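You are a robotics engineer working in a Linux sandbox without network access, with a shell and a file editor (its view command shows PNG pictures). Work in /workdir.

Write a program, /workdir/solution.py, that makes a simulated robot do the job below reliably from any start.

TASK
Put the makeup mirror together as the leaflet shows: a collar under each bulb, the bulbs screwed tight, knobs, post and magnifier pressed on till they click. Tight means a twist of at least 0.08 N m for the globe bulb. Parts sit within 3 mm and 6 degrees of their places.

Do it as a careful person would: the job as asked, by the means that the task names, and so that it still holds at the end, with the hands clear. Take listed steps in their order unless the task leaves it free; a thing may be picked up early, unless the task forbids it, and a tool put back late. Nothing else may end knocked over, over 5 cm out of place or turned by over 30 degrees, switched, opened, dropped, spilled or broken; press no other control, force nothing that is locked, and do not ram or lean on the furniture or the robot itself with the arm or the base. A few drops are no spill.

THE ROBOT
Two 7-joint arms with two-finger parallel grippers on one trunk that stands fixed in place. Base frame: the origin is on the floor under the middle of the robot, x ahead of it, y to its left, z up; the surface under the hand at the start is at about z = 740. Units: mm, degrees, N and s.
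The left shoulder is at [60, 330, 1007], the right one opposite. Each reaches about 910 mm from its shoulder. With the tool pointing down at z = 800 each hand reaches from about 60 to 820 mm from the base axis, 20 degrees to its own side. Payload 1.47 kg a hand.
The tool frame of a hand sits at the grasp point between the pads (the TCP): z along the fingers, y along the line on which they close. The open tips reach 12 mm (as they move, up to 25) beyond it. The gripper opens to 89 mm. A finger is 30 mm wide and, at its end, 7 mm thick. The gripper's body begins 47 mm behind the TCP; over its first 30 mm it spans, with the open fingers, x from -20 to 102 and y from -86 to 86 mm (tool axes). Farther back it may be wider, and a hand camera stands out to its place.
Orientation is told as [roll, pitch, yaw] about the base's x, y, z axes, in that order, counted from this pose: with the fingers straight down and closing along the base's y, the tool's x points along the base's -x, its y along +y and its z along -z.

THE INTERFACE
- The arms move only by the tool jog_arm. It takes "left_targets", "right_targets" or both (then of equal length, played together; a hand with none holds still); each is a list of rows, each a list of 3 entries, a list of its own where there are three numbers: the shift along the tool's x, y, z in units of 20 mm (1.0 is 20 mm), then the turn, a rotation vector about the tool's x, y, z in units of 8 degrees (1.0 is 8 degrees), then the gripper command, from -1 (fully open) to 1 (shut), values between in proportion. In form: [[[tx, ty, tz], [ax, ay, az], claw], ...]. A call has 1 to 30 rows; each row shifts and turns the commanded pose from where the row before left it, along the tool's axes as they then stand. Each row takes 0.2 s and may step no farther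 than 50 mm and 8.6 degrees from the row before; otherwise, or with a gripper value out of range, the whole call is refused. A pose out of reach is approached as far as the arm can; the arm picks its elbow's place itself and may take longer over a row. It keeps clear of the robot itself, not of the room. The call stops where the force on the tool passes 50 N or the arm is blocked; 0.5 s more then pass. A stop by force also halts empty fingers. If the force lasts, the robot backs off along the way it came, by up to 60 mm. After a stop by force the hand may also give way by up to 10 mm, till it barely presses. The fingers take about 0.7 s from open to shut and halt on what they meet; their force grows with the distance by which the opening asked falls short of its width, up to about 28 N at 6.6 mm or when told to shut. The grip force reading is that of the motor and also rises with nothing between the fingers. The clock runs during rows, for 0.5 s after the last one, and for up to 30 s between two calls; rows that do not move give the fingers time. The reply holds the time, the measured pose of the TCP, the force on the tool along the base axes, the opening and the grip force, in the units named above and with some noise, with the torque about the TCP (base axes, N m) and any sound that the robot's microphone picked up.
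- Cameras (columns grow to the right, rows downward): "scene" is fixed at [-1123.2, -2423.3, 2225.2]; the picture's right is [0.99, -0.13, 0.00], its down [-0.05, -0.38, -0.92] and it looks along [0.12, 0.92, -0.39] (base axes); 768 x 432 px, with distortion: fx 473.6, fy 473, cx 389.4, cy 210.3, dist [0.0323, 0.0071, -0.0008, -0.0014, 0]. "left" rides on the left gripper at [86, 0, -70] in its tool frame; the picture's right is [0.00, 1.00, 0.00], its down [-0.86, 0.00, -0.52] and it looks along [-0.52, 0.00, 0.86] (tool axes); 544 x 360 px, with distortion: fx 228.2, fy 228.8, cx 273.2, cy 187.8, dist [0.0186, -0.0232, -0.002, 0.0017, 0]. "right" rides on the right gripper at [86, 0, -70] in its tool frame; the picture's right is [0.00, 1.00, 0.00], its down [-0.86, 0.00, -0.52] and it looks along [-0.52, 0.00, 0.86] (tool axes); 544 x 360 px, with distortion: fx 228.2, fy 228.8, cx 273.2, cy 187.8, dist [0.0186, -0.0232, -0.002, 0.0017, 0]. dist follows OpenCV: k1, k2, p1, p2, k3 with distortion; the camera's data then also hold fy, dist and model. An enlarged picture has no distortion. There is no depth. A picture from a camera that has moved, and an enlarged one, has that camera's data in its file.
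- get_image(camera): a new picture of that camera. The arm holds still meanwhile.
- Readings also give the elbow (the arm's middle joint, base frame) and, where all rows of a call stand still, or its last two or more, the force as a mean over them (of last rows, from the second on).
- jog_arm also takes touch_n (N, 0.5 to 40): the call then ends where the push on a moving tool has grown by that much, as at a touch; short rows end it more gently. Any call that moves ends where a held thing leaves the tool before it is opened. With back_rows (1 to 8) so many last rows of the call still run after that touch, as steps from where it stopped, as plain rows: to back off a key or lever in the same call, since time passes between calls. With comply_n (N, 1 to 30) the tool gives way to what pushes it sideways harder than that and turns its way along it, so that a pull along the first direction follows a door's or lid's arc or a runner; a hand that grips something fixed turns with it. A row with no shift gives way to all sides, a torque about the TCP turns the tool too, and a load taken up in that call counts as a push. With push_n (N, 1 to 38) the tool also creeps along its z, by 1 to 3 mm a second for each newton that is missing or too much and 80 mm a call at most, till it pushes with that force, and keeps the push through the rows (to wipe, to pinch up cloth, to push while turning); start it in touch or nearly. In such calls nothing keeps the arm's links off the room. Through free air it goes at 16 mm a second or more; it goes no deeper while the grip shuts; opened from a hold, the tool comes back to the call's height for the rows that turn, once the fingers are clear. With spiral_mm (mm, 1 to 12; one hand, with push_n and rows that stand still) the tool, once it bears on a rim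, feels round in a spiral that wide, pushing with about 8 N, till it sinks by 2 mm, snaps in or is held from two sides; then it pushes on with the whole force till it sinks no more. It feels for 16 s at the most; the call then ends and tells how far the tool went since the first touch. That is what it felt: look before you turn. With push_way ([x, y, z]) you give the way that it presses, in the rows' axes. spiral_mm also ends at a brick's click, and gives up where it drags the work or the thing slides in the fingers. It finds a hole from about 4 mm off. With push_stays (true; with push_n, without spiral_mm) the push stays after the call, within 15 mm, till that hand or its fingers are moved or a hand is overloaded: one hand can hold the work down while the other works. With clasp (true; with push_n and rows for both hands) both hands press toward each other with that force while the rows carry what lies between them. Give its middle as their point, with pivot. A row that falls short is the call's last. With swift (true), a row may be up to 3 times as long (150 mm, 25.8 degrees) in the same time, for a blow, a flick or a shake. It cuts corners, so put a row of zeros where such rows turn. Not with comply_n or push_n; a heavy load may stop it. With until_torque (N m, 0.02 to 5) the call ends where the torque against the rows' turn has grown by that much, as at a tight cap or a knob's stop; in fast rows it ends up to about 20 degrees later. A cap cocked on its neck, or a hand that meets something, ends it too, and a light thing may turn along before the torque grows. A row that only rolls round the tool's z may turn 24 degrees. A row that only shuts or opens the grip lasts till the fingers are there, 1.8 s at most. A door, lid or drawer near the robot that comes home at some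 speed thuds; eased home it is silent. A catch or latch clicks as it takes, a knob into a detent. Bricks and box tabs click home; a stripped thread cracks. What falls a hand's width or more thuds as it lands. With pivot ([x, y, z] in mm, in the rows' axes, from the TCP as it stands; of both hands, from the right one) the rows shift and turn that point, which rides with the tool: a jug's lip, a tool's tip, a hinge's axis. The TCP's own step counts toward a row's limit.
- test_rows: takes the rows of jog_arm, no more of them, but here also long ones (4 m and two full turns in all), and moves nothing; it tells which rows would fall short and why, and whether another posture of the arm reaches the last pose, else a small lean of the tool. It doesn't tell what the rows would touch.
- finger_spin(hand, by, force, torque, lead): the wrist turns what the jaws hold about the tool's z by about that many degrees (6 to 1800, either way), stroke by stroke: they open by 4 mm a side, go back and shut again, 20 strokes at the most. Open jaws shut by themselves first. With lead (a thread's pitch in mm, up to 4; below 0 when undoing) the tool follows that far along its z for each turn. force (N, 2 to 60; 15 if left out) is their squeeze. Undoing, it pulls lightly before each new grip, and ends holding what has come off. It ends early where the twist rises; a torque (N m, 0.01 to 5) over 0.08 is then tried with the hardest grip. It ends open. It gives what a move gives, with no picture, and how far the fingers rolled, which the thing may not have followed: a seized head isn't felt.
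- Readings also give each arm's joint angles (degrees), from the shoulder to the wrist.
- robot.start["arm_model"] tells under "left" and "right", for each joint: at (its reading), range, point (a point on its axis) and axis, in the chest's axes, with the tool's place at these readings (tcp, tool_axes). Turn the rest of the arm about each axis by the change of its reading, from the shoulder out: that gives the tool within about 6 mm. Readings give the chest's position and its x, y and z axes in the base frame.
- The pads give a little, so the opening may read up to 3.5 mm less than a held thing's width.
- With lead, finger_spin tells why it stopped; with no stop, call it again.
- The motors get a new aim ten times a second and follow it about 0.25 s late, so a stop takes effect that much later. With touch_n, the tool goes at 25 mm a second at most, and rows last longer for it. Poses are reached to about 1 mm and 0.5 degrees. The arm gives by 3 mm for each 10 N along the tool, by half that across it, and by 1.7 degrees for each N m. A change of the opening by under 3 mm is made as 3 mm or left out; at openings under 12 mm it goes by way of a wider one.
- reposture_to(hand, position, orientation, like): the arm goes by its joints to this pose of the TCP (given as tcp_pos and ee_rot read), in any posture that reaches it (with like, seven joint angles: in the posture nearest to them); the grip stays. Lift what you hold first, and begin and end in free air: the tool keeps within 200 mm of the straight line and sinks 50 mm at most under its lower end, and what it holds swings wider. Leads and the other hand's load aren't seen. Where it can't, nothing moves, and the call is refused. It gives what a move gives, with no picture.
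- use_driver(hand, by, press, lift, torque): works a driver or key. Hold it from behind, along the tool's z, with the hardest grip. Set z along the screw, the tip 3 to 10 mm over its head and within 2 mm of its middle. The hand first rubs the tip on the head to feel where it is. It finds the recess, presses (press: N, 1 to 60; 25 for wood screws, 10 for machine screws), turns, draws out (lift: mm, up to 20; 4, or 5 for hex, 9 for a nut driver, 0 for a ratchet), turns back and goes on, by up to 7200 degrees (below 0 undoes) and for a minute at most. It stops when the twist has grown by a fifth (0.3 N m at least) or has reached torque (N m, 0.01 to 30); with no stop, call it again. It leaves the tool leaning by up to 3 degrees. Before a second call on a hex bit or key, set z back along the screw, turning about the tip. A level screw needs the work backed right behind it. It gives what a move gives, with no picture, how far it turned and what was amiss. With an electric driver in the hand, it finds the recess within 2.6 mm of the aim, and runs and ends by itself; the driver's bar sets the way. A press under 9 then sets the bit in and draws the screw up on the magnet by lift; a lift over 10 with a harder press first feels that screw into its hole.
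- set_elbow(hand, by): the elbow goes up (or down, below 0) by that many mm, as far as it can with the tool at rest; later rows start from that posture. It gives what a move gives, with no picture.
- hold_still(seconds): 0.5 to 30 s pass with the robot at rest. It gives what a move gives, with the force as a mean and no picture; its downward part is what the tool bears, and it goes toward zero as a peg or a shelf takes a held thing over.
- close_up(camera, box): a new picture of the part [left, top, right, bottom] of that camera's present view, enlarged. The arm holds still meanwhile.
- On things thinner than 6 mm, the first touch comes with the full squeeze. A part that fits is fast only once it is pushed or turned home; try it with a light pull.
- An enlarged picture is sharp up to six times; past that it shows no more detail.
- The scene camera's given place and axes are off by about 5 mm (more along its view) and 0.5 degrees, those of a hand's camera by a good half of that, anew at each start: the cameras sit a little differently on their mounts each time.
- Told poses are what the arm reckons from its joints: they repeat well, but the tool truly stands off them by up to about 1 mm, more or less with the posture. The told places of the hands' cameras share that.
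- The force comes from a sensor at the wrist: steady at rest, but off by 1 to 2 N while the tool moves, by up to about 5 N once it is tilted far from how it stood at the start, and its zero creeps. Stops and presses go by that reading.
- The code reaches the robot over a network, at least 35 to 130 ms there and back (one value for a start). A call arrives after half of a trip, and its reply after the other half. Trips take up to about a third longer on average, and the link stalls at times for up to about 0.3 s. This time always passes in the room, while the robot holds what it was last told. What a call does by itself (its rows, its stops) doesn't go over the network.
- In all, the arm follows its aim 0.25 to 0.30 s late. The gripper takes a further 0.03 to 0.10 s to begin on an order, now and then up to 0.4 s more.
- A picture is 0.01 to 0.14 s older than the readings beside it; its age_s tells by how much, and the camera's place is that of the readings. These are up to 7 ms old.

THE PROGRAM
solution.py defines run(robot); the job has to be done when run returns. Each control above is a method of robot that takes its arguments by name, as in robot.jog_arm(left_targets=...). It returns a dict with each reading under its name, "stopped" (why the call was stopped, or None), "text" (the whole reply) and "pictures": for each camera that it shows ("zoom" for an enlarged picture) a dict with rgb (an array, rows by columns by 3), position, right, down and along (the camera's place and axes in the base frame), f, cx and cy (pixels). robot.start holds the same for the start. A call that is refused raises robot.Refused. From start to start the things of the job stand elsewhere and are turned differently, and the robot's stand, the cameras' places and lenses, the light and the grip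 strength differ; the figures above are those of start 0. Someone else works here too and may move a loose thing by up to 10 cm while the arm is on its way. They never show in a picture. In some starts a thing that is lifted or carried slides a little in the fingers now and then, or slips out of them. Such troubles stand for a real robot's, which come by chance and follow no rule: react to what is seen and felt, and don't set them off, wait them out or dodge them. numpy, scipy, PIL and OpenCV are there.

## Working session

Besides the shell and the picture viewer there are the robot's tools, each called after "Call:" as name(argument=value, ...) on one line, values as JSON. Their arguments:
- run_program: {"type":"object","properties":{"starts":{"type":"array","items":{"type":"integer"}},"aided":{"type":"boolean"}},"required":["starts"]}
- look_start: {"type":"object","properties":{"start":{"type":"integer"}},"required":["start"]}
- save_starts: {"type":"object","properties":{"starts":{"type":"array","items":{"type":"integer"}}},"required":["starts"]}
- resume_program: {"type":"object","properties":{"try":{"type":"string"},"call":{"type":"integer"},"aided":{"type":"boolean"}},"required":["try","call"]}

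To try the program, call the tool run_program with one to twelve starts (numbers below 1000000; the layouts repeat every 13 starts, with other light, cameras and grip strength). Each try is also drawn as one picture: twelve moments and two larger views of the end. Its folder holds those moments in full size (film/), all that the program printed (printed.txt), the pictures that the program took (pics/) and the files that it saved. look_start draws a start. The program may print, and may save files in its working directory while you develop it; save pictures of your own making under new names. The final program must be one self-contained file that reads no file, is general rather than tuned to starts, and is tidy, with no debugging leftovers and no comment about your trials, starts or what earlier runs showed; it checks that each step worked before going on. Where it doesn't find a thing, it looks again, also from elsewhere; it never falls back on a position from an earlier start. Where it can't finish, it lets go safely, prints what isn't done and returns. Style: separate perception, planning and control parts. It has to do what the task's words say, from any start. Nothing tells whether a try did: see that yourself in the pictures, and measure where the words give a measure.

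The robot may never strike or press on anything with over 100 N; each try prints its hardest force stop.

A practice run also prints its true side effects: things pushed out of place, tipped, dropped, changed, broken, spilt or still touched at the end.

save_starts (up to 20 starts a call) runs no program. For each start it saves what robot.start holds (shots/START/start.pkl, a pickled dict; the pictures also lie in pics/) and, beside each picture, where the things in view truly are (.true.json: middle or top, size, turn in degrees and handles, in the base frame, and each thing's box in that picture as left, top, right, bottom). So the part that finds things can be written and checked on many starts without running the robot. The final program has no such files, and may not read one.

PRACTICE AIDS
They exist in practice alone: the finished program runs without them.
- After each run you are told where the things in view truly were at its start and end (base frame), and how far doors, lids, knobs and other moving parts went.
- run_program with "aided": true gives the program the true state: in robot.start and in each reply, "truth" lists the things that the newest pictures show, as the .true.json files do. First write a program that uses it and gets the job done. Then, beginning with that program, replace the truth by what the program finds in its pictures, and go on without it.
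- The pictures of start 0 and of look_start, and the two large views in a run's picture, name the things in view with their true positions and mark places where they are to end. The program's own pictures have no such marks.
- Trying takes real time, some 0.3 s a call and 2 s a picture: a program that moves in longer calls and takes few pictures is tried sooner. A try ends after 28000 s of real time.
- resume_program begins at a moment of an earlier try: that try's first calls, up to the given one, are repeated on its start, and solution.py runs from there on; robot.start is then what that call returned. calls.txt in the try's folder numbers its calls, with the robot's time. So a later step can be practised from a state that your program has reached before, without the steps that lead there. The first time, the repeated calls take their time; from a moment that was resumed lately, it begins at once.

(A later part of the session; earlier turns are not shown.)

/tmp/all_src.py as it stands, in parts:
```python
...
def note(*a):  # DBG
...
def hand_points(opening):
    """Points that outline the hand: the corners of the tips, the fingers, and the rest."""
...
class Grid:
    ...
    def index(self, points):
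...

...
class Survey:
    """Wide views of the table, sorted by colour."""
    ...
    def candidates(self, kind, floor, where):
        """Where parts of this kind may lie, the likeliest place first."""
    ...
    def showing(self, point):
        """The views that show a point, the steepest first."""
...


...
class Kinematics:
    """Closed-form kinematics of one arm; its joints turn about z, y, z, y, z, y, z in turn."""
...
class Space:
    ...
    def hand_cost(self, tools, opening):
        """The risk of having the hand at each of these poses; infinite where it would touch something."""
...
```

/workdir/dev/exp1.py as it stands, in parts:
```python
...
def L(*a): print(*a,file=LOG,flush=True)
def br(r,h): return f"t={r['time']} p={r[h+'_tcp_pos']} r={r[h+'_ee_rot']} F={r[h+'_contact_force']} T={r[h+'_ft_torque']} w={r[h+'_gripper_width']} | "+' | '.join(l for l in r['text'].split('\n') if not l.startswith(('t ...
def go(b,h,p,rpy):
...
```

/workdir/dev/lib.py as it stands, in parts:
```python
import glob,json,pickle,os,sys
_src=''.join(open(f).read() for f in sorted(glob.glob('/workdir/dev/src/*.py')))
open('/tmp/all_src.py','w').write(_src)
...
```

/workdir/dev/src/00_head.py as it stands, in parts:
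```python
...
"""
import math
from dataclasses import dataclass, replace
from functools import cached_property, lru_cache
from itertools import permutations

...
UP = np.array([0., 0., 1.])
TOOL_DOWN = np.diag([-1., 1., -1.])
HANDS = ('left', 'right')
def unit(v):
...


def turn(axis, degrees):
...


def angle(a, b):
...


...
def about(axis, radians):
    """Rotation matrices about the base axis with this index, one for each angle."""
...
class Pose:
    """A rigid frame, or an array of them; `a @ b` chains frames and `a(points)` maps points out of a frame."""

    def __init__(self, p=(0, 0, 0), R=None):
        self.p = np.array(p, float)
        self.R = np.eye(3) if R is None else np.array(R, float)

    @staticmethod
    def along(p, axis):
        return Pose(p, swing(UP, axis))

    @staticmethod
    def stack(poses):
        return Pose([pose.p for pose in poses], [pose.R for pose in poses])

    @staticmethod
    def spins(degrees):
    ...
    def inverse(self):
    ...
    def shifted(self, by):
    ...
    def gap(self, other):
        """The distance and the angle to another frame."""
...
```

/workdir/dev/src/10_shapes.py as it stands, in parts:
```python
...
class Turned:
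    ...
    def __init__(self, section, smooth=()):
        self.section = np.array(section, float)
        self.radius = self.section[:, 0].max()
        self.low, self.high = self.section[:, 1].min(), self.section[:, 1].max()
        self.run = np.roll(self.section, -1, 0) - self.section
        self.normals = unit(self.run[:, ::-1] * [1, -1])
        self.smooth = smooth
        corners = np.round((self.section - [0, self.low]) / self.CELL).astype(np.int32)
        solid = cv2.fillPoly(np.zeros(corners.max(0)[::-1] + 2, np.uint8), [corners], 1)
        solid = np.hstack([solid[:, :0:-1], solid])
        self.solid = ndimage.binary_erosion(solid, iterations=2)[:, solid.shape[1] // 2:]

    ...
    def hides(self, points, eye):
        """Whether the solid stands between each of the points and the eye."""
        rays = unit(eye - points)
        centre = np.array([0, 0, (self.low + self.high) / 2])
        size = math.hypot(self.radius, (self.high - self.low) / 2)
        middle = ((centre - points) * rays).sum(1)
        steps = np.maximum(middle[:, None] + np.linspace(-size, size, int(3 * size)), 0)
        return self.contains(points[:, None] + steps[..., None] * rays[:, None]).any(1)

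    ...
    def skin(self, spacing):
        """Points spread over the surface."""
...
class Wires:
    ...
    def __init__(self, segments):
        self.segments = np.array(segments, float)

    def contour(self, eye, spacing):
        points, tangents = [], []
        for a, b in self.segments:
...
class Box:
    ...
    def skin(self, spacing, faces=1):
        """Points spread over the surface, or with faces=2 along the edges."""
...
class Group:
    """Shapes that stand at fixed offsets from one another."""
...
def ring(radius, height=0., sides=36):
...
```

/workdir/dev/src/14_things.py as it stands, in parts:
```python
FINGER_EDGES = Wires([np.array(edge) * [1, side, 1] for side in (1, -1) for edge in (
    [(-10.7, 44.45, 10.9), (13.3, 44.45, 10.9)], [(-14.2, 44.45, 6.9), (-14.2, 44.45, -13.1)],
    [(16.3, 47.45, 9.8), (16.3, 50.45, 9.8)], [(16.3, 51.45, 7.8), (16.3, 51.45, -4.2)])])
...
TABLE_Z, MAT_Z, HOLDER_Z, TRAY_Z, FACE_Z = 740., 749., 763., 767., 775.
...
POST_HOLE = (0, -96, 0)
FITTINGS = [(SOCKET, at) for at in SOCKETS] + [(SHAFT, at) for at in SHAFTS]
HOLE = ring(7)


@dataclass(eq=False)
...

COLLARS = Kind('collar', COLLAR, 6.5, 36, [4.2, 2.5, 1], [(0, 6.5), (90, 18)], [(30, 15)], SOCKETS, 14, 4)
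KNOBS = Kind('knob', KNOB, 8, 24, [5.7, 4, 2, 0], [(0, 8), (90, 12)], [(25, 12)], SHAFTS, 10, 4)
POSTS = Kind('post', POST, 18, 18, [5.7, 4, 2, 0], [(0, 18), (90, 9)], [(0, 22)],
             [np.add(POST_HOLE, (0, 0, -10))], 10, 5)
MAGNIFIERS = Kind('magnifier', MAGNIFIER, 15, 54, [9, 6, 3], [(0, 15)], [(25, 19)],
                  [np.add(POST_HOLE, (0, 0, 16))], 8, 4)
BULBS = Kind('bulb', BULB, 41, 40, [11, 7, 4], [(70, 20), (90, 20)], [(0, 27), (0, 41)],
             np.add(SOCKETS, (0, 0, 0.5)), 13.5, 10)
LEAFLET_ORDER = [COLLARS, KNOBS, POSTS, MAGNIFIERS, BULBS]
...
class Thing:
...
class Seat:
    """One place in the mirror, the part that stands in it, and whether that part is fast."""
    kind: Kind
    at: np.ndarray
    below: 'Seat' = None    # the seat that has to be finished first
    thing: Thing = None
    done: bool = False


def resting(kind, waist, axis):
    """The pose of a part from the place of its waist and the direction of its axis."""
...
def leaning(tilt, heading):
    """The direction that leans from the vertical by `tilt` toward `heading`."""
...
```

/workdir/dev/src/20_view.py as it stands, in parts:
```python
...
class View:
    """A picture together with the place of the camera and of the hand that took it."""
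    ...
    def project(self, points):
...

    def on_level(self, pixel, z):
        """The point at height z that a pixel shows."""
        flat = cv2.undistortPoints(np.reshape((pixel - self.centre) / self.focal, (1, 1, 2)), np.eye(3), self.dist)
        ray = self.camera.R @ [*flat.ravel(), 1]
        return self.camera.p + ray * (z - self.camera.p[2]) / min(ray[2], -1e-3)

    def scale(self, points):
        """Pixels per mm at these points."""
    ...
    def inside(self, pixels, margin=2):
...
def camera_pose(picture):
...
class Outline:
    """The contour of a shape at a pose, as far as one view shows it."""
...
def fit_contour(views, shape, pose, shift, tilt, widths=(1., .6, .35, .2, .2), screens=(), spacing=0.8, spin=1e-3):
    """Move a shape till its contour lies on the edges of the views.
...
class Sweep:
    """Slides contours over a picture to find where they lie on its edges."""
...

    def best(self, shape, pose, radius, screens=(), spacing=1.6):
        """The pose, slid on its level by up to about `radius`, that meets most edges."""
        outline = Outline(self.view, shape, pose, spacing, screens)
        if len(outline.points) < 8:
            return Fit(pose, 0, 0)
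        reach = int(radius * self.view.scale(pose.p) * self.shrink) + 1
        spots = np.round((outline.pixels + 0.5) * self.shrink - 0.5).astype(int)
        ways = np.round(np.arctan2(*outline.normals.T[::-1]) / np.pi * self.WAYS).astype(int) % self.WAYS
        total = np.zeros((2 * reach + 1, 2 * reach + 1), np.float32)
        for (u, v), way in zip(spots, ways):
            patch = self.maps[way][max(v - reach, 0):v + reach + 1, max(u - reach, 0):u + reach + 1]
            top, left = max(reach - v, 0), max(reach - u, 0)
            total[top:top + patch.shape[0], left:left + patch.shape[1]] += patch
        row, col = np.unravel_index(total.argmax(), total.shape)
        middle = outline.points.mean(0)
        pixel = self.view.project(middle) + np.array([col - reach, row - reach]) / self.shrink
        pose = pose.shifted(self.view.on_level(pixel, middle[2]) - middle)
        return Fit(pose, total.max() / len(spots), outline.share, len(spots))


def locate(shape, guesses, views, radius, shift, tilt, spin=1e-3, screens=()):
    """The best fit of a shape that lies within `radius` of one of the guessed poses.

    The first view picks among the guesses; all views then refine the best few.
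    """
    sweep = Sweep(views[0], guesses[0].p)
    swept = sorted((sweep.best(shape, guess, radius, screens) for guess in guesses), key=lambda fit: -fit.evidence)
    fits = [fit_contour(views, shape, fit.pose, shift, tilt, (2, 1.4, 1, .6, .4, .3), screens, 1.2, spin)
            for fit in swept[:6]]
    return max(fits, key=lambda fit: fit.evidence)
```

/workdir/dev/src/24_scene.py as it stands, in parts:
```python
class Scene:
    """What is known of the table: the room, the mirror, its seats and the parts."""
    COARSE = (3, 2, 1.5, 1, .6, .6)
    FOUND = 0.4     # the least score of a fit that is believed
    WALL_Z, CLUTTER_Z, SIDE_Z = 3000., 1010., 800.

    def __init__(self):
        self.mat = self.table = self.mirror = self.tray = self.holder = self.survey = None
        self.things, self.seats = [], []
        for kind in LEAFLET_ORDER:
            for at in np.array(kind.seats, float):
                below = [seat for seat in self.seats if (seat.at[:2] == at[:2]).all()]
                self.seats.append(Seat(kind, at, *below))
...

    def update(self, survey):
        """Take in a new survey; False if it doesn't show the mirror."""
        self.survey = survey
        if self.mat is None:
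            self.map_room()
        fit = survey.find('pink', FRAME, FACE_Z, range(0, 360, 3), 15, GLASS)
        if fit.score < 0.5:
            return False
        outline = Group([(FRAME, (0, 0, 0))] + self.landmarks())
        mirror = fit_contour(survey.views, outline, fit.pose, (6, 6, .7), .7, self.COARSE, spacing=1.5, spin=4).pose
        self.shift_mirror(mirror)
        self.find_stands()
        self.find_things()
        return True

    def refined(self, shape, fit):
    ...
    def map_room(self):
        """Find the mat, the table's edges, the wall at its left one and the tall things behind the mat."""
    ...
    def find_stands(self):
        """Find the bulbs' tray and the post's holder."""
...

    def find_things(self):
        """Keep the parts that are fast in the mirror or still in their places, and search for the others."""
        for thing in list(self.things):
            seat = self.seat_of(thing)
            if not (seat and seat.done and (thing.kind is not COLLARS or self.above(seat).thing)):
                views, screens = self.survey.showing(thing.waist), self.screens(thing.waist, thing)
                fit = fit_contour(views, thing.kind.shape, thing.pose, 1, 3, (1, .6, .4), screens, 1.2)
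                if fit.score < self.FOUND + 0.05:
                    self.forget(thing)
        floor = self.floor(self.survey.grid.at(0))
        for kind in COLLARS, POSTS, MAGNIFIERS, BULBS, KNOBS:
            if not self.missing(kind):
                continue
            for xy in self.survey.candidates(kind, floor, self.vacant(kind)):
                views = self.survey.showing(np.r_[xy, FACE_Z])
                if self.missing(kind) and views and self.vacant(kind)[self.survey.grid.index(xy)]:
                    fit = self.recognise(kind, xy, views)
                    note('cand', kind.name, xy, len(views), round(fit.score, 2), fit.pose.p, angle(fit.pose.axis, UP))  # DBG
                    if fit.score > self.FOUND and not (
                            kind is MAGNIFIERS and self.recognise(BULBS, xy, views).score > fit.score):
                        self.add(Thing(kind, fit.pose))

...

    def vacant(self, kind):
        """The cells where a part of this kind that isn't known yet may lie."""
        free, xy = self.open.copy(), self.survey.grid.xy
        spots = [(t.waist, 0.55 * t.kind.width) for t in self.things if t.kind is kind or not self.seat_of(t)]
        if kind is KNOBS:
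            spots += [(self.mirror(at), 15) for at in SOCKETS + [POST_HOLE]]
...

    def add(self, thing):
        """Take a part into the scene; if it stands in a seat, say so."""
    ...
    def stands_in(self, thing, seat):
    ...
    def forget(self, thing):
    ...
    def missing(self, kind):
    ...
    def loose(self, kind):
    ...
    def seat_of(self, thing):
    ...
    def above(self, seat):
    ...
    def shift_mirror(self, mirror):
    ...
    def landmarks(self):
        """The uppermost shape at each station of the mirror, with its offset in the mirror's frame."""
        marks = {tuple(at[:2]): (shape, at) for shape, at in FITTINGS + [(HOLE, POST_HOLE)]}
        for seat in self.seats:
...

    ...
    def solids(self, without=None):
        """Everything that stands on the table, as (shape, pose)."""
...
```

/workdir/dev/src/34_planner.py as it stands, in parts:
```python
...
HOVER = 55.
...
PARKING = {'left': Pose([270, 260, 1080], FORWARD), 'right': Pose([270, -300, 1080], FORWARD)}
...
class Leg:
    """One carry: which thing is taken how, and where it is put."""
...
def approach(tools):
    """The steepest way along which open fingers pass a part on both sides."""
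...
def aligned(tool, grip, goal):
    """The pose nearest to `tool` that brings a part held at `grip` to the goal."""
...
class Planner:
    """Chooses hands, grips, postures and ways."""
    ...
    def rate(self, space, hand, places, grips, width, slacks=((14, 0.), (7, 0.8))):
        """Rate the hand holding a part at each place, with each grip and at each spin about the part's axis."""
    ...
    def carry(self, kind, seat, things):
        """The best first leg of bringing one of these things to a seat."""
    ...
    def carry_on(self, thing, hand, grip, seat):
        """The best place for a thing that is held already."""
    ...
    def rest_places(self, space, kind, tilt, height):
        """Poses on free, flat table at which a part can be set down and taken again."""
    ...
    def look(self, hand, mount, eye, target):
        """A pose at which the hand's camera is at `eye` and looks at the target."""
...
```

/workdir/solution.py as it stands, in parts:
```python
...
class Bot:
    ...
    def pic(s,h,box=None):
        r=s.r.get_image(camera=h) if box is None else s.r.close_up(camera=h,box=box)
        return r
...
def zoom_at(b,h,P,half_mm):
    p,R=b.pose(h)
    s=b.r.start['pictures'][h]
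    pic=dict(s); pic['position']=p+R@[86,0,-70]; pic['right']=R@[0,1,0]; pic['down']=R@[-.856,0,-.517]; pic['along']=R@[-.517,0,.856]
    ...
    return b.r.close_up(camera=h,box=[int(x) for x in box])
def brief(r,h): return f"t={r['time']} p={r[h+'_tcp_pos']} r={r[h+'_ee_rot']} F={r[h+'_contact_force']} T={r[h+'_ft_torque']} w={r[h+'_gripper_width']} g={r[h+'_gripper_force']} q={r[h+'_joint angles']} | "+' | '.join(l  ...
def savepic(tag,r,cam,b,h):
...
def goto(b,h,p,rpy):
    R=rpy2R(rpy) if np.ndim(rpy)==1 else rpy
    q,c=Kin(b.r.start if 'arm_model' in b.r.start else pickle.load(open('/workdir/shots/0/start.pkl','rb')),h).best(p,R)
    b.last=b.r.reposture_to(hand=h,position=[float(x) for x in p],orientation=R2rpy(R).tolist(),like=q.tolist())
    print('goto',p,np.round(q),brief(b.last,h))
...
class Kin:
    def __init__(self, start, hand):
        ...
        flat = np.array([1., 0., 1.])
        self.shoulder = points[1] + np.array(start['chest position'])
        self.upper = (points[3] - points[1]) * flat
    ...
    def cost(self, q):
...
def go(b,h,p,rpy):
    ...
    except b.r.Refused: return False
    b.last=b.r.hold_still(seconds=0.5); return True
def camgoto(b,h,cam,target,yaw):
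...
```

View /workdir/runs/003_start0/pics/003_zoom.png

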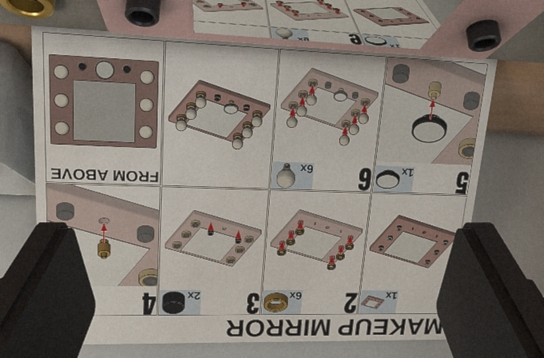

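```bash
cd /workdir/dev/src && python3 - <<'E'
import re
def sub(f,a,b,n=1):
    s=open(f).read(); assert a in s,(f,a); open(f,'w').write(s.replace(a,b,n))
sub('00_head.py','import math\n','import math\nfrom copy import copy\n')
sub('00_head.py','from itertools import permutations','from itertools import islice, permutations')
sub('14_things.py',"[4.2, 2.5, 1], [(0, 6.5)","[4.2, 2.5, 1, -0.3], [(0, 6.5)")
sub('14_things.py',"    done: bool = False\n","    done: bool = False\n    setbacks: int = 0\n")
sub('20_view.py','''    def on_level(self, pixel, z):
        """The point at height z that a pixel shows."""
        flat = cv2.undistortPoints(np.reshape((pixel - self.centre) / self.focal, (1, 1, 2)), np.eye(3), self.dist)
        ray = self.camera.R @ [*flat.ravel(), 1]
        return self.camera.p + ray * (z - self.camera.p[2]) / min(ray[2], -1e-3)
''','''    def placed(self, tool, mount, opening):
        """The same picture and lens with the hand somewhere else."""
        view = copy(self)
        view.tool, view.camera, view.opening = tool, tool @ mount, opening
        return view

    def on_plane(self, pixel, point, normal):
        """The point of a plane that a pixel shows; the normal is on the camera's side."""
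        flat = cv2.undistortPoints(np.reshape((pixel - self.centre) / self.focal, (1, 1, 2)), np.eye(3), self.dist)
        ray = self.camera.R @ [*flat.ravel(), 1]
        return self.camera.p + ray * ((point - self.camera.p) @ normal) / min(ray @ normal, -1e-3)
''')
sub('20_view.py','''    def best(self, shape, pose, radius, screens=(), spacing=1.6):
        """The pose, slid on its level by up to about `radius`, that meets most edges."""''','''    def best(self, shape, pose, radius, screens=(), spacing=1.6, normal=UP):
        """The pose, slid across the normal by up to about `radius`, that meets most edges."""''')
sub('20_view.py','self.view.on_level(pixel, middle[2])','self.view.on_plane(pixel, middle, normal)')
sub('20_view.py','spin=1e-3, screens=()):\n    """The best fit','spin=1e-3, screens=(), normal=UP):\n    """The best fit')
sub('20_view.py','''    swept = sorted((sweep.best(shape, guess, radius, screens) for guess in guesses), key=lambda fit: -fit.evidence)
''','''    swept = [sweep.best(shape, guess, radius, screens, normal=normal) for guess in guesses]
    swept.sort(key=lambda fit: -fit.evidence)
''')
s=open('20_view.py').read().rstrip('\n')+'''


def find_mount(views):
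    """The camera's true place on the hand, from enlarged views of the two open finger tips."""
    tool, ray = views[0].tool, unit(views[0].tool.p - views[0].camera.p)
    sweeps, fits = [Sweep(view, tool.p) for view in views], []
    for depth in range(-6, 7, 3):
        middle = np.mean([sweep.best(FINGER_EDGES, tool.shifted(depth * ray), 9, spacing=.8).pose.p
                          for sweep in sweeps], 0)
        fits.append(fit_contour(views, FINGER_EDGES, Pose(middle, tool.R), 4, .35, (2, 1.5, 1, .6, .3, .2, .15), spin=.35))
    fit = max(fits, key=lambda f: f.score)
    return replace(fit, pose=fit.pose.inverse() @ views[0].camera)


def find_grip(kind, expected, view):
    """Where a part truly sits in the hand; the view and the poses are in the hand's frame."""
    steady = fit_contour([view], kind.shape, expected, (.7, 1, .5), 1.5, (1.5, 1, .6, .4, .3, .3))
    waist = expected([0, 0, kind.waist])
    ray = unit(view.camera.p - waist)
    guesses = [expected.turned(turn([0, 1, 0], tilt), waist).shifted(depth * ray)
               for tilt in range(-48, 49, 8) for depth in (-8, -4, 0, 4, 8)]
    slipped = locate(kind.shape, guesses, [view], 14, (4, 1, 4), 6, normal=ray)
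    note('  grip', kind.name, steady.score, steady.pose.p - expected.p, angle(steady.pose.axis, expected.axis), 'loose', slipped.score, slipped.pose.p - expected.p, angle(slipped.pose.axis, expected.axis))  # DBG
    return slipped if slipped.score > steady.score + 0.06 and slipped.evidence > steady.evidence else steady


'''
open('20_view.py','w').write(s)

sub('24_scene.py','''        self.survey = survey
        if self.mat is None:
            self.map_room()
        fit =''','''        self.survey = survey
        if self.mat is None:
            self.map_room()
        if not self.find_mirror(survey):
            return False
        self.find_stands()
        self.find_things(look_closer)
        return True

    def find_mirror(self, survey):
        fit =''')
sub('24_scene.py','''        self.shift_mirror(mirror)
        self.find_stands()
        self.find_things()
        return True
''','''        self.shift_mirror(mirror)
        return True
''')
sub('24_scene.py','''    def update(self, survey):
        """Take in a new survey; False if it doesn't show the mirror."""''','''    def update(self, survey, look_closer):
        """Take in a new survey; False if it doesn't show the mirror. `look_closer` gives close views of a point."""''')
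s=open('24_scene.py').read()
a=s.index('    def find_things(self):'); b=s.index('    def vacant(self, kind):')
s=s[:a]+'''    def find_things(self, look_closer):
        """Keep the parts that are fast in the mirror or still in their places, and search for the others."""
        for thing in list(self.things):
            seat = self.seat_of(thing)
            if not (seat and seat.done and (thing.kind is not COLLARS or self.above(seat).thing)):
                views, screens = self.survey.showing(thing.waist), self.screens(thing.waist, thing)
                fit = fit_contour(views, thing.kind.shape, thing.pose, 1, 3, (1, .6, .4), screens, 1.2)
                if fit.score < self.FOUND + 0.05:
                    self.forget(thing)
        floor, doubtful = self.floor(self.survey.grid.at(0)), []
        for kind in COLLARS, POSTS, MAGNIFIERS, BULBS, KNOBS:
            for xy in self.survey.candidates(kind, floor, self.vacant(kind)) if self.missing(kind) else ():
                views = self.survey.showing(np.r_[xy, FACE_Z])
                if views and self.wanted(kind, xy):
                    score = self.consider(kind, xy, views, self.SURE)
                    doubtful += [(score, kind, xy, views)] if 0.2 < score < self.SURE else []
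        for _, kind, xy, views in sorted(doubtful, key=lambda doubt: -doubt[0])[:10]:
            if self.wanted(kind, xy):
                self.consider(kind, xy, look_closer(np.r_[xy, FACE_Z - 10]) + views[:2], self.FOUND)

    def wanted(self, kind, xy):
        return self.missing(kind) and self.vacant(kind)[self.survey.grid.index(xy)]

    def consider(self, kind, xy, views, least):
        """Take a part of this kind into the scene if the views show one near this place; gives the score."""
        fit = self.recognise(kind, xy, views)
        note('cand', kind.name, xy, len(views), fit.score, fit.pose.p, angle(fit.pose.axis, UP))  # DBG
        if fit.score > least and kind is MAGNIFIERS and self.recognise(BULBS, xy, views).score > fit.score:
            return 0
        if fit.score > least and self.wanted(kind, fit.pose([0, 0, kind.waist])):
            self.add(Thing(kind, fit.pose))
        return fit.score

    def recognise(self, kind, xy, views, known=None):
        """Fit a part of this kind near a place, in whichever way it rests there."""
        floor = self.floor(np.array([[*xy, 0]]))[0]
        screens = self.screens(np.r_[xy, floor], known)
        guesses = [resting(kind, np.r_[xy, floor + height], leaning(tilt, heading))
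                   for tilt, height in kind.rests + kind.perches for heading in range(0, 360 if tilt else 1, 15)]
        guesses += [self.place(seat).shifted(kind.holds * share * UP) for seat in self.seats for share in (0, 1)
                    if seat.kind is kind and np.linalg.norm(self.place(seat).p[:2] - xy) < 20]
        fit = locate(kind.shape, guesses, views, 14, (5, 5, 3), 10, screens=screens)
        if known:
            same = locate(kind.shape, [known.pose], views, 8, (3, 3, 1), 5, screens=screens)
            fit = same if same.evidence > 0.9 * fit.evidence else fit
        return self.rested(kind, fit, views, screens)

    def rested(self, kind, fit, views, screens):
        """A fit that is near to a way of resting on the flat is held to that, if the views agree."""
        waist, axis = fit.pose([0, 0, kind.waist]), fit.pose.axis
        floor, ray = self.floor(waist[None])[0], views[0].camera.p - waist
        for tilt, height in kind.rests:
            if abs(angle(axis, UP) - tilt) < 10 and abs(floor + height - waist[2]) < 4:
                pose = resting(kind, waist + ray * (floor + height - waist[2]) / ray[2],
                               leaning(tilt, math.degrees(math.atan2(axis[1], axis[0]))))
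                flat = fit_contour(views, kind.shape, pose, (2, 2, .15), 2 if tilt else .1, (1, .6, .4, .3), screens, 1.2)
                if flat.score > fit.score - 0.08:
                    return replace(flat, score=max(flat.score, fit.score))
        return fit

    def marks_in_sight(self, seat, view, screens, skip):
        """The landmarks nearest to a seat that a view would show well, with their offsets from the seat."""
        marks = []
        for shape, at in sorted(self.landmarks(), key=lambda mark: np.linalg.norm(np.subtract(mark[1], seat.at))):
            pose = self.mirror @ Pose(at)
            others = [(s, p) for s, p in screens if np.linalg.norm((p.p - pose.p)[:2]) > 4 or p.p[2] > pose.p[2] + 3]
            if (len(marks) < 3 and not (skip and (at[:2] == seat.at[:2]).all()) and
                    Outline(view, shape, pose, 2, others).share > 0.45):
                marks.append((shape, np.subtract(at, seat.at)))
        return marks

    def sight(self, seat, marks, views, screens):
        """The exact place of a seat, from close views of these landmarks; the mirror is moved to agree."""
        place = self.place(seat)
        spots = np.array([place(at) for _, at in marks])
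        screens = [(s, p) for s, p in screens
                   if ((np.linalg.norm((p.p - spots)[:, :2], axis=1) > 4) | (p.p[2] > spots[:, 2] + 3)).all()]
        fit = locate(Group(marks), [place], views, 9, (3, 3, .6), .3, 1.5, screens)
        note('  sight', len(marks), fit.score, fit.pose.p - place.p, fit.pose.p)  # DBG
        if fit.score > self.FOUND:
            spin = Rotation.from_matrix(fit.pose.R @ place.R.T).as_rotvec()[2]
            self.shift_mirror(self.mirror.turned(about(2, spin), place.p).shifted((fit.pose.p - place.p) * [1, 1, 0]))
            return fit.pose
        return None

    def seated(self, seat, place, view):
        """Fit the part that should stand in a seat, at any height at which it may do so."""
        screens = self.screens(place.p, seat.thing)
        fits = [fit_contour([view], seat.kind.shape, place.shifted(height * place.axis), (.4, .4, 3), 3,
                            (1.5, 1, .6, .4, .3), screens, 1.2) for height in np.arange(0, seat.kind.holds + 2, 2.5)]
        return max(fits, key=lambda fit: fit.evidence)

'''+s[b:]
s=s.replace("    FOUND = 0.4     # the least score of a fit that is believed\n","    FOUND, SURE = 0.4, 0.5     # the least score at which a fit is believed: from near by, and from afar\n")
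s=s.replace("marks = {tuple(at[:2]): (shape, at) for shape, at in FITTINGS + [(HOLE, POST_HOLE)]}","marks = {tuple(at[:2]): (shape, np.array(at)) for shape, at in FITTINGS + [(HOLE, POST_HOLE)]}")
open('24_scene.py','w').write(s)

sub('34_planner.py','''    @staticmethod
    def few(''','''    def set_down(self, thing, hand, grip):
        """The easiest place on the table for a thing that is held."""
        space, best = self.space(), Leg()
        places = [place for rest in thing.kind.rests for place in self.rest_places(space, thing.kind, *rest)]
        if places:
            puts = self.rate(space, hand, places, Pose.stack([grip]), thing.kind.width)
            i = puts.cost.min(-1).argmin()
            best = Leg(puts.cost.min(), thing, grip, None, places[i], puts.best(i, 0))
        return best

    @staticmethod
    def few(''')
E
cat > 40_arm.py <<'E'
# ------------------------------------------------------------------- control

class Trouble(Exception):
    """A step that didn't turn out as planned."""


def expect(condition, complaint):
    if not condition:
        raise Trouble(complaint)


class Body:
    """The robot, its latest readings and the number of clicks that it has heard."""

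    def __init__(self, robot):
        self.robot, self.readings, self.clicks = robot, robot.start, 0

    def call(self, control, **arguments):
        reply = getattr(self.robot, control)(**arguments)
        if 'left_tcp_pos' in reply:
            self.readings = reply
        heard = ' '.join(line for line in reply['text'].splitlines() if line.startswith('heard'))
        self.clicks += 'snap' in heard or 'click' in heard
        if heard: note('  HEARD', heard)  # DBG
        if reply.get('stopped') and not any(w in reply['stopped'] for w in ('changed by as much', 'torque grew')): note('  STOPPED', control, reply['stopped'][:200])  # DBG
        self.calls = getattr(self, 'calls', 0) + 1  # DBG
        if 'truth' in reply: self.truth = reply['truth']  # DBG
        return reply


@dataclass
class Load:
    """A part in the hand, where it sits there, and how it was taken."""
    thing: Thing
    grip: Pose
    take: Move


class Arm:
    """One arm with its gripper."""

    def __init__(self, body, hand, planner):
        self.body, self.hand, self.planner = body, hand, planner
        self.claw, self.load = -1., None

    def reading(self, name):
        return np.array(self.body.readings[f'{self.hand}_{name}'], float)

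    @property
    def tool(self):
        turned = Rotation.from_euler('xyz', self.reading('ee_rot'), degrees=True)
        return Pose(self.reading('tcp_pos'), turned.as_matrix() @ TOOL_DOWN)

    @property
    def opening(self):
        return float(self.reading('gripper_width'))

    @property
    def part(self):
        return self.tool @ self.load.grip

    def send(self, rows, **options):
        """Play rows; tells why they were stopped, if they were."""
        for i in range(0, len(rows), 30):
            stopped = self.body.call('jog_arm', **{f'{self.hand}_targets': rows[i:i + 30]}, **options)['stopped']
            if stopped:
                return stopped
        return None

    def stay(self, rows, **options):
        return self.send([[[0, 0, 0], [0, 0, 0], self.claw]] * rows, **options)

    def jog(self, *path, step=20., **options):
        """Go in straight lines through these poses."""
        rows, here = [], self.tool
        for pose in path:
            way = here.inverse() @ pose
            spin = Rotation.from_matrix(way.R).as_rotvec(degrees=True)
            count = max(1, math.ceil(np.linalg.norm(way.p) / step), math.ceil(np.linalg.norm(spin) / 8.3))
            for i in range(count):
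                shift = Rotation.from_rotvec(-spin * i / count, degrees=True).apply(way.p / count)
                rows.append([(shift / 20).tolist(), (spin / count / 8).tolist(), self.claw])
            here = pose
        return self.send(rows, **options)

    def set_opening(self, opening):
        claw = float(np.clip(1 - 2 * opening / OPEN, -1, 1))
        if claw != self.claw:
            self.claw = claw
            self.stay(1)

    def settle(self, tool, tolerance, point=(0, 0, 20)):
        """Correct the pose till a point of the hand is within the tolerance of where it should be."""
        for _ in range(5):
            error = np.linalg.norm((self.tool(point) - tool(point)) * [1, 1, 0.5])
            if error < tolerance and self.tool.gap(tool)[1] < 1:
                return
            expect(error < 6 and not self.jog(tool), 'the hand does not get to its place')

    def feel(self, *path, force=3., step=1.5):
        """Go slowly through these poses; True if a touch ends that early."""
        return bool(self.jog(*path, step=step, touch_n=force))

    def lower(self, *path):
        """Go through these poses, where nothing should be in the way."""
        for _ in range(3):
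            if not self.feel(*path, force=4.5, step=4.):
                return
            path = [pose for pose in path[:-1] if pose.p[2] < self.tool.p[2]] + [path[-1]]
        raise Trouble('something is in the way')

    def push(self, force, way, idle):
        """Press along a direction while giving way sideways; `idle` is the force that is read in free air."""
        way = unit(way)
        self.stay(6, push_n=float(np.clip(force - idle @ way, 1, 38)), push_way=(self.tool.R.T @ way).tolist(),
                  comply_n=float(2 + np.linalg.norm(np.cross(idle, way))))
        note('  push', force, self.tool.p, self.reading('ee_rot'), 'F', self.reading('contact_force'), 'idle', idle)  # DBG

    def rise(self, height=HOVER):
        self.jog(self.tool.shifted(height * UP))

    def outline(self):
        """Points on the hand and on what it holds."""
        points = list(hand_points(round(self.opening)))
        if self.load:
            points.append(self.load.grip(self.load.thing.kind.shape.skin(5)))
        return np.vstack(points)

    def reposture(self, tool, joints):
        """One move by the joints; False if the robot refuses it."""
        angles = Rotation.from_matrix(tool.R @ TOOL_DOWN).as_euler('xyz', degrees=True)
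        try:
            reply = self.body.call('reposture_to', hand=self.hand, position=tool.p.tolist(),
                                   orientation=angles.tolist(), like=joints.tolist())
        except self.body.robot.Refused:
            import sys; note('  REFUSED', str(sys.exc_info()[1])[:200], tool.p, joints)  # DBG
            return False
        expect(not reply['stopped'], 'the arm was stopped on its way')
        return True

    def travel(self, tool, joints):
        """Go to a pose and posture by a free way."""
        forward = self.planner.kinematics[self.hand].forward
        for attempt in range(8):
            routes = self.planner.routes(self.hand, self.reading('joint angles'), joints, self.outline())
            via = next(islice(routes, attempt, None), None)
            expect(via is not None, 'there is no free way')
            if all(self.reposture(forward(stop)[0], stop) for stop in via) and self.reposture(tool, joints):
                self.body.call('hold_still', seconds=0.5)
                note('  travel', self.hand, len(via), tool.p, 'err', self.tool.gap(tool)[0], np.abs(self.reading('joint angles') - joints).max())  # DBG
                return
        raise Trouble('the arm finds no way')


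class Eye:
    """The camera on one hand."""
    FINGER_BOXES = ([130, 215, 250, 295], [297, 215, 417, 295])

    def __init__(self, arm):
        self.arm = arm
        if 'arm_model' not in arm.body.robot.start: arm.body.robot.start.setdefault('pictures', {})[arm.hand] = self.take('get_image')  # DBG
        picture = arm.body.robot.start['pictures'][arm.hand]
        self.told = self.mount = arm.tool.inverse() @ camera_pose(picture)
        self.lens, self.certainty = self.view(picture), 0.

    def take(self, control, **arguments):
        pictures = self.arm.body.call(control, camera=self.arm.hand, **arguments)['pictures']
        return pictures['zoom' if arguments else self.arm.hand]

    def view(self, picture):
        return View(picture, self.told, self.mount, self.arm.opening, self.arm.hand)

    def outlook(self):
        """A view that tells what a picture would show now."""
        return self.lens.placed(self.arm.tool, self.mount, self.arm.opening)

    def calibrate(self):
        """Measure how the camera sits on the hand, unless that is known well. The fingers must be wide open."""
        if self.certainty < 0.6:
            fit = find_mount([self.view(self.take('close_up', box=box)) for box in self.FINGER_BOXES])
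            note('calibrate', self.arm.hand, fit.score, fit.pose.p)  # DBG
            if fit.score > max(self.certainty, 0.3):
                self.mount, self.certainty = fit.pose, fit.score

    def zoom(self, point, radius):
        """An enlarged view of what lies within the radius of a point."""
        outlook = self.outlook()
        size = np.array([outlook.width, outlook.height])
        pixel = outlook.project(point)
        expect(outlook.inside(pixel), 'the place is out of sight')
        half = np.clip(radius * outlook.scale(point), 30, 170) * size / size[1]
        middle = np.clip(pixel, half, size - half)
        return self.view(self.take('close_up', box=np.r_[middle - half, middle + half].round().astype(int).tolist()))


E
cat > 42_job.py <<'E'
class Job:
    """Works through the seats in the leaflet's order, and looks afresh whenever a step goes wrong."""
    STATIONS = {'right': [((x, y, 1060), (x, y, 745)) for x, y in
                          ((400, -430), (560, -430), (720, -430), (720, -130), (560, -130), (400, -130))],
                'left': [((x, 130, 1060), (x, 130, 745)) for x in (400, 560, 720)] +
                        [((x, 200, 1080), (x + 15, 400, 745)) for x in (700, 570, 420)]}
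    STATION_SHIFTS = ((0, 0, 0), (-45, -50, 0), (25, 45, -20), (-30, 40, 20))
    PATIENCE = 5

    def __init__(self, robot):
        start = robot.start
        if 'arm_model' not in start: start = dict(start, arm_model=pickle.load(open('/workdir/shots/0/start.pkl', 'rb'))['arm_model'])  # DBG
        self.body, self.scene = Body(robot), Scene()
        self.planner = Planner(self.scene, {hand: Kinematics(start['arm_model'][hand], np.array(start['chest position']))
                                            for hand in HANDS})
        self.arms = {hand: Arm(self.body, hand, self.planner) for hand in HANDS}
        self.eyes = {hand: Eye(arm) for hand, arm in self.arms.items()}
        self.surveys, self.stale, self.last_move = 0, True, None

    def run(self):
        while seat := self.next_seat():
            self.last_move = None
            note('== call', self.body.__dict__.get('calls', 0), seat.kind.name, seat.at, 'survey' if self.stale else 'secure' if seat.thing else 'bring')  # DBG
            try:
                if self.stale:
                    self.survey()
                elif seat.thing:
                    self.secure(seat)
                else:
                    self.bring(seat)
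            except (Trouble, self.body.robot.Refused) as trouble:
                print(f'{seat.kind.name}: {trouble}')
                note('TROUBLE', trouble)  # DBG
                seat.setbacks += 1
                self.recover()
        self.finish()

    def next_seat(self):
        """The earliest step that can still be done; within a step, the seats far from the arms come first."""
        def order(seat):
            shoulders = [kinematics.shoulder for kinematics in self.planner.kinematics.values()]
            reach = np.linalg.norm(self.scene.place(seat).p - shoulders, axis=1).min() if self.scene.mirror else 0
            return LEAFLET_ORDER.index(seat.kind), seat.thing is None, seat.setbacks, -reach

        if self.scene.mirror is None and self.surveys >= self.PATIENCE:
            return None
        return min((seat for seat in self.scene.seats if not seat.done and seat.setbacks < self.PATIENCE and
                    (seat.below is None or seat.below.done)), key=order, default=None)

    def recover(self):
        """Put down what is held, and distrust what was known of the table."""
        self.stale = True
        if self.last_move:
            self.planner.failures.append((self.last_move.hand, self.last_move.tool))
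        for arm in self.arms.values():
            if arm.load:
                self.let_go(arm)

    def finish(self):
        for hand in HANDS:
            with suppress(Trouble):
                self.park(hand)
        undone = Counter(seat.kind.name for seat in self.scene.seats if not seat.done)
        if undone:
            print('Not done:', ', '.join(f'{count} x {name}' for name, count in undone.items()))
        else:
            print('The mirror is put together.')

    # Moving about and looking

    def park(self, hand):
        arm = self.arms[hand]
        if arm.tool.gap(PARKING[hand])[0] > 10:
            move = self.planner.park(hand)
            arm.travel(move.tool, move.joints)

    def go(self, move, height=HOVER):
        """Bring a hand over the pose of a move, with the other hand out of the way."""
        expect(move and np.isfinite(move.cost), 'no way was found to get at it')
        self.park(HANDS[move.hand == 'left'])
        arm, self.last_move = self.arms[move.hand], move
        arm.travel(move.tool.shifted(height * UP), move.joints)
        if not arm.load:
            arm.set_opening(move.opening)
        return arm, self.eyes[move.hand]

    def survey(self):
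        """Look over the whole table, each time from somewhat different stations."""
        shift, views = np.array(self.STATION_SHIFTS[self.surveys % len(self.STATION_SHIFTS)]), []
        self.surveys += 1
        for hand, stations in self.STATIONS.items():
            eye, pictures = self.eyes[hand], []
            for place, target in stations:
                with suppress(Trouble):
                    self.go(self.planner.look(hand, eye.mount, place + shift, target + shift * [1, 1, 0]), 0)
                    pictures.append(eye.take('get_image'))
                    if place[:2] == target[:2]:
                        eye.calibrate()
            views += map(eye.view, pictures)
        self.last_move = None
        pickle.dump([(v.hand, v.rgb, v.tool.p, v.tool.R, v.camera.p, v.camera.R, v.focal, v.centre, v.dist) for v in views], open(f'survey{self.surveys}.pkl', 'wb'))  # DBG
        expect(views and self.scene.update(Survey(views), self.look_closer), 'the mirror was not found')
        note('survey: mirror', self.scene.mirror.p, 'missing', {k.name: self.scene.missing(k) for k in LEAFLET_ORDER if self.scene.missing(k)})  # DBG
        self.stale = False

    def look_closer(self, point):
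        """An enlarged view of a point, if a hand can get one."""
        moves = [self.planner.look(hand, eye.mount, point + [x, y, 250], point) for hand, eye in self.eyes.items()
                 for x, y in ((0, 0), (-90, -math.copysign(110, point[1])))]
        with suppress(Trouble):
            return [self.go(min(moves, key=lambda move: move.cost), 0)[1].zoom(point, 50)]
        return []

    def sight(self, seat, arm):
        """The exact place of a seat, as the camera over it sees it."""
        scene, eye = self.scene, self.eyes[arm.hand]
        for again in False, True:
            if again:
                expect(self.find_mirror(arm), 'the mirror is not where it was')
            screens = [solid for solid in scene.solids() if isinstance(solid[0], Turned)]
            screens += [(arm.load.thing.kind.shape, arm.part)] if arm.load else []
            marks = scene.marks_in_sight(seat, eye.outlook(), screens, skip=seat.thing is not None)
            views = [eye.zoom(scene.place(seat)(at + shape.middle), shape.radius + 12) for shape, at in marks]
            place = scene.sight(seat, marks, views, screens) if marks else None
            if place:
                return place
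        raise Trouble('the seat cannot be made out')

    def find_mirror(self, arm):
        """Search for the mirror from above where the hand is."""
        eye, here = self.eyes[arm.hand], arm.tool
        low = eye.view(eye.take('get_image'))
        arm.rise(70)
        found = self.scene.find_mirror(Survey([eye.view(eye.take('get_image')), low]))
        if self.planner.space().hand_cost(Pose.stack([here]), arm.opening)[0] < np.inf:
            arm.lower(here)
        return found

    # Carrying

    def bring(self, seat):
        """Carry a part to its seat, or to a place from which it can be taken better."""
        scene = self.scene
        things = scene.loose(seat.kind)
        expect(things, 'none was found')
        strays = [thing for thing in things if np.linalg.norm((thing.waist - scene.place(seat).p)[:2]) < 40]
        leg = self.planner.carry(seat.kind, scene.place(seat), strays or things)
        if leg.take: note(' plan', leg.take.hand, leg.cost, 'final' if leg.final else 'STAGE', leg.thing.waist, angle(leg.thing.pose.axis, UP), 'tilt', angle(leg.take.tool.axis, -UP), angle(leg.put.tool.axis, -UP), 'grip', leg.grip([0, 0, seat.kind.waist]), 'open', leg.take.opening)  # DBG
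        arm = self.take(leg)
        for attempt in range(4) if arm else ():
            self.go(leg.put)
            self.check_grip(arm)
            place = self.sight(seat, arm) if leg.final else leg.goal
            distance, turned = aligned(leg.put.tool, arm.load.grip, place).gap(leg.put.tool)
            if turned > 6 or distance > 8:
                leg = self.planner.carry_on(leg.thing, arm.hand, arm.load.grip, scene.place(seat))
                note(' replan', distance, turned, leg.cost)  # DBG
            elif not leg.final:
                seat.setbacks += 0.5
                return self.put_down(arm, leg)
            elif self.insert(arm, leg, place, attempt):
                seat.thing = self.release(arm, leg.put.opening)
                return self.inspect(seat, arm)
        expect(not arm, 'it does not go into its seat')
        seat.setbacks += 0.25

    def take(self, leg):
        """Pick a part up; gives the arm, or None if the part lies so differently that the plan is void."""
        arm, eye = self.go(leg.take)
        thing, kind = leg.thing, leg.thing.kind
        fit = self.scene.recognise(kind, thing.waist[:2], [eye.zoom(thing.waist, 0.8 * kind.width + 18)], thing)
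        note('  take', fit.score, fit.share, fit.pose.p - thing.pose.p, angle(fit.pose.axis, thing.pose.axis), fit.pose([0, 0, kind.waist]))  # DBG
        if fit.score < Scene.FOUND:
            self.scene.forget(thing)
            raise Trouble('it is not where it was seen')
        thing.pose, tool = fit.pose, aligned(leg.take.tool, leg.grip, fit.pose)
        distance, turned = tool.gap(leg.take.tool)
        if distance > 5 or turned > 10:
            return None
        with arm.retreating():
            arm.lower(tool.shifted(20 * approach(tool)), tool.shifted(8 * approach(tool)))
            arm.settle(tool.shifted(8 * approach(tool)), 0.7)
            arm.feel(tool)
            expect(arm.tool.gap(tool)[0] < 2.5, 'the fingers do not get round it')
            arm.set_opening(0)
            note('  shut', arm.opening, arm.tool.p - tool.p, arm.reading('contact_force'))  # DBG
            if not -4 < arm.opening - kind.width < 2.5:
                arm.set_opening(leg.take.opening)
                raise Trouble('the fingers did not take it properly')
            grip = arm.tool.inverse() @ thing.pose
            arm.load = Load(thing, grip.shifted([0, leg.grip.p[1] - grip.p[1], 0]), replace(leg.take, tool=tool))
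            self.scene.forget(thing)
        return arm

    def check_grip(self, arm):
        """Make sure that the part is still in the hand, and measure how it sits there."""
        load, eye = arm.load, self.eyes[arm.hand]
        kind = load.thing.kind
        expect(arm.opening > 3, 'it slipped out of the fingers')
        view = eye.zoom(arm.part([0, 0, kind.shape.high / 2]), max(kind.shape.radius, kind.shape.high / 2) + 10)
        fit = find_grip(kind, load.grip, view.placed(Pose(), eye.mount, arm.opening))
        expect(fit.score > 0.3, 'it cannot be made out in the hand')
        load.grip = fit.pose

    def insert(self, arm, leg, place, attempt):
        """Lower the held part into its seat, feeling round the aim if need be; False if it doesn't go in."""
        kind, grip = leg.thing.kind, arm.load.grip

        def over(height, offset):
            return aligned(leg.put.tool, grip, place.shifted(offset + height * place.axis))

        def height():
            return (arm.part.p - place.p) @ place.axis

        offsets = [np.zeros(3)] + [(0.9 + 0.3 * attempt) * leaning(90, 45 * attempt + a) for a in range(0, 360, 90)]
        arm.lower(over(kind.meets + 4, 0))
        for offset in offsets:
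            arm.settle(over(kind.meets + 2, offset), 0.35, grip.p)
            idle = arm.reading('contact_force')
            note('  aim', offset, 'err', arm.part.p - over(kind.meets + 2, offset)(grip.p))  # DBG
            arm.feel(over(-1, offset))
            note('  felt', height(), arm.part.p - place.p)  # DBG
            if height() > kind.holds - 1.5:
                arm.push(7, -place.axis, idle)
                note('  pushed', height(), arm.part.p - place.p)  # DBG
            expect(arm.opening > 3, 'it slipped out of the fingers')
            if height() < kind.holds + 0.5:
                return True
            arm.rise(kind.meets + 3 - height())
        arm.rise(HOVER - kind.meets)
        return False

    def release(self, arm, opening):
        """Open the fingers and draw the hand back; gives the thing, which is part of the scene again."""
        thing = Thing(arm.load.thing.kind, arm.part)
        arm.set_opening(opening)
        arm.load = None
        self.scene.things.append(thing)
        arm.jog(arm.tool.shifted(20 * approach(arm.tool)), arm.tool.shifted(HOVER * UP), step=10)
        return thing

    def put_down(self, arm, leg):
        """Lower the held part till it touches the table, and leave it there."""
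        tool = aligned(leg.put.tool, arm.load.grip, leg.goal)
        arm.feel(tool.shifted(12 * UP), force=4.5, step=4)
        arm.feel(tool.shifted(-3 * UP))
        self.release(arm, leg.put.opening)

    def let_go(self, arm):
        """Get rid of a held part gently: on a free spot, else where it came from, else right below."""
        thing, grip, take = arm.load.thing, arm.load.grip, arm.load.take
        if arm.opening < 3:
            arm.load = None
            return
        arm.rise(30)
        for leg in self.planner.set_down(thing, arm.hand, grip), Leg(goal=thing.pose, put=take):
            with suppress(Trouble):
                self.go(leg.put)
                return self.put_down(arm, leg)
        arm.feel(arm.tool.shifted((TABLE_Z - arm.part.p[2]) * UP), step=3)
        self.release(arm, take.opening)

    # Making fast

    def inspect(self, seat, arm):
        """See that a part stands in its seat; gives its height over its final place. A collar is done once it is low."""
        place = self.sight(seat, arm)
        thing, kind = seat.thing, seat.kind
        fit = self.scene.seated(seat, place, self.eyes[arm.hand].zoom(thing.waist, kind.shape.radius + 20))
        local = place.inverse() @ fit.pose
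        note('  inspect', fit.score, fit.share, local.p, angle(local.axis, UP))  # DBG
        thing.pose = self.scene.place(seat) @ local
        if fit.score < Scene.FOUND or not self.scene.stands_in(thing, seat):
            self.scene.forget(thing)
            raise Trouble('it does not stand in its seat')
        seat.done = kind is COLLARS and local.p[2] < 1.5
        return local.p[2]

    def secure(self, seat):
        if seat.kind is BULBS:
            self.screw(seat)
        else:
            self.press(seat)
        seat.done, seat.thing.pose = True, self.scene.place(seat)

    def press(self, seat):
        """Press a part home with the tips of the shut fingers, harder and harder till it clicks."""
        move = self.planner.press(seat.thing)
        arm, _ = self.go(move)
        clicks, down = self.body.clicks, -self.scene.mirror.axis
        with arm.retreating():
            arm.lower(move.tool.shifted(6 * UP))
            idle = arm.reading('contact_force')
            expect(arm.feel(move.tool.shifted(-6 * UP)), 'it is not there to be pressed')
            note('  press touch', arm.tool.p - move.tool.p, angle(move.tool.axis, -UP))  # DBG
            for force in (10,) if seat.kind is COLLARS else (15, 27, 38):
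                if self.body.clicks == clicks:
                    arm.push(force, down, idle)
            if self.body.clicks == clicks and seat.kind is not COLLARS:
                arm.rise(3)
                arm.feel(arm.tool.shifted(22 * down), force=40, step=0.8)
        if self.body.clicks == clicks:
            expect(self.inspect(seat, arm) < (1.5 if seat.kind is COLLARS else 0.6), 'it does not click home')

    def screw(self, seat):
        """Screw a bulb in, stroke by stroke, till it is tight."""
        move, stroke = self.planner.screw(seat.thing, self.scene.place(seat))
        note(' screw plan', move.hand, move.cost, stroke, angle(move.tool.axis, -UP) if move.hand else 0)  # DBG
        arm, _ = self.go(move)
        grip = move.tool.inverse() @ self.scene.place(seat)
        height = max(self.inspect(seat, arm), 0)
        place = self.scene.place(seat)

        def at(turned, height):
            return place.shifted(height * place.axis) @ Pose(R=turn(UP, -turned)) @ grip.inverse()

        with arm.retreating(move.opening):
            arm.lower(at(0, height))
            for _ in range(math.ceil(BULB_TURNS * 360 / stroke)):
                arm.settle(at(0, height), 0.5, grip([0, 0, BULBS.waist]))
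                arm.set_opening(0)
                expect(-4 < arm.opening - BULBS.width < 2.5, 'the fingers did not take it properly')
                f0 = arm.reading('contact_force')  # DBG
                angles = np.linspace(0, stroke, math.ceil(stroke / 8.2) + 1)
                stopped = arm.jog(*(at(a, height - BULB_LEAD * a / 360) for a in angles[1:]), until_torque=0.12)
                turned = arm.tool.gap(at(0, height))[1]
                note('  stroke', turned, height, f0, arm.reading('contact_force'), arm.reading('ft_torque'), arm.opening, bool(stopped))  # DBG
                if stopped and self.tighten(arm, place):
                    break
                height = max(height - BULB_LEAD * turned / 360, 0)
                arm.set_opening(move.opening)
                arm.jog(*(at(a, height) for a in angles[angles < turned - 1][::-1]), at(0, height))
            else:
                raise Trouble('it does not get tight')
        expect(self.inspect(seat, arm) < 1.5, 'it is stuck before it is home')

    @staticmethod
    def tighten(arm, place):
        """Turn on by small steps; True once the bulb resists with well over the twist that is asked."""
        idle = arm.reading('ft_torque') @ place.axis
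        for _ in range(8):
            arm.jog(arm.tool.turned(turn(place.axis, -0.8), place.p))
            note('  tighten', idle, arm.reading('ft_torque') @ place.axis)  # DBG
            if arm.reading('ft_torque') @ place.axis > 2.5 * TIGHT:
                return True
        return False


def run(robot):
    Job(robot).run()
E
python3 - <<'E'
def sub(f,a,b,n=1):
    s=open(f).read(); assert a in s,(f,a); open(f,'w').write(s.replace(a,b,n))
sub('00_head.py','from copy import copy\n','from collections import Counter\nfrom contextlib import contextmanager, suppress\nfrom copy import copy\n')
sub('14_things.py','HOLE = ring(7)\n','HOLE = ring(7)\nBULB_LEAD, BULB_TURNS, TIGHT = 2.5, 6, 0.08     # the thread\'s pitch, the most turns to give, the twist asked for\n')
sub('10_shapes.py',"        self.run = np.roll","        self.middle = np.array([0, 0, (self.low + self.high) / 2])\n        self.run = np.roll")
sub('10_shapes.py',"""        centre = np.array([0, 0, (self.low + self.high) / 2])
        size = math.hypot(self.radius, (self.high - self.low) / 2)
        middle = ((centre - points) * rays).sum(1)
        steps = np.maximum(middle[:, None] + np.linspace(-size, size, int(3 * size)), 0)
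""","""        size = math.hypot(self.radius, (self.high - self.low) / 2)
        nearest = ((self.middle - points) * rays).sum(1)
        steps = np.maximum(nearest[:, None] + np.linspace(-size, size, int(3 * size)), 0)
""")
sub('10_shapes.py',"        self.segments = np.array(segments, float)\n","        self.segments = np.array(segments, float)\n        self.middle = self.segments.mean((0, 1))\n        self.radius = np.linalg.norm(self.segments - self.middle, axis=-1).max()\n")
sub('40_arm.py','''    def outline(self):''','''    @contextmanager
    def retreating(self, opening=None):
        """Whatever happens in the block, the hand rises after it, having first opened if that is asked."""
        level = self.tool.p[2]
        try:
            yield
        finally:
            if opening:
                self.set_opening(opening)
            self.rise(level - self.tool.p[2])

    def outline(self):''')
E
cat > /workdir/dev/build.py <<'E'
import glob,sys,re
src=''.join(open(f).read().rstrip('\n')+'\n\n\n' for f in sorted(glob.glob('/workdir/dev/src/*.py')))
if 'final' in sys.argv:
    src=''.join(l for l in src.splitlines(True) if not l.rstrip().endswith('# DBG'))
src=re.sub(r'\n{4,}','\n\n\n',src).rstrip('\n')+'\n'
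compile(src,'solution.py','exec')
open('/workdir/solution.py','w').write(src); print(len(src.splitlines()),'lines')
E
cd /workdir; python3 dev/build.py; python3 -m pyflakes solution.py 2>&1 | head; python3 --version
```

```text
1969 lines
python3.13: No module named pyflakes
Python 3.13.15
```

```bash
cd /workdir; cat >> dev/build.py <<'E'
import ast,builtins,symtable
top=symtable.symtable(src,'s','exec'); defined={s.get_name() for s in top.get_symbols() if s.is_assigned() or s.is_imported() or s.is_namespace()}
used=set()
def walk(t):
    for s in t.get_symbols():
        if s.is_referenced() and (s.is_global() or t is top): used.add(s.get_name())
    for c in t.get_children(): walk(c)
walk(top)
print('undefined',used-defined-set(dir(builtins)),'unused',defined-used-{'run'})
tree=ast.parse(src); attrs={n.attr for n in ast.walk(tree) if isinstance(n,ast.Attribute)}
print('unused methods',[f.name for c in tree.body if isinstance(c,ast.ClassDef) for f in c.body if isinstance(f,ast.FunctionDef) and f.name not in attrs and not f.name.startswith('__')])
print('long',[i+1 for i,l in enumerate(src.splitlines()) if len(l)>120 and not l.endswith('# DBG')])
E
python3 dev/build.py
```

```text
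1969 lines
undefined set() unused {'SOCKET', 'os', 'SHAFT'}
unused methods ['sees']
long [602, 879, 1280, 1350, 1633, 1885]
```

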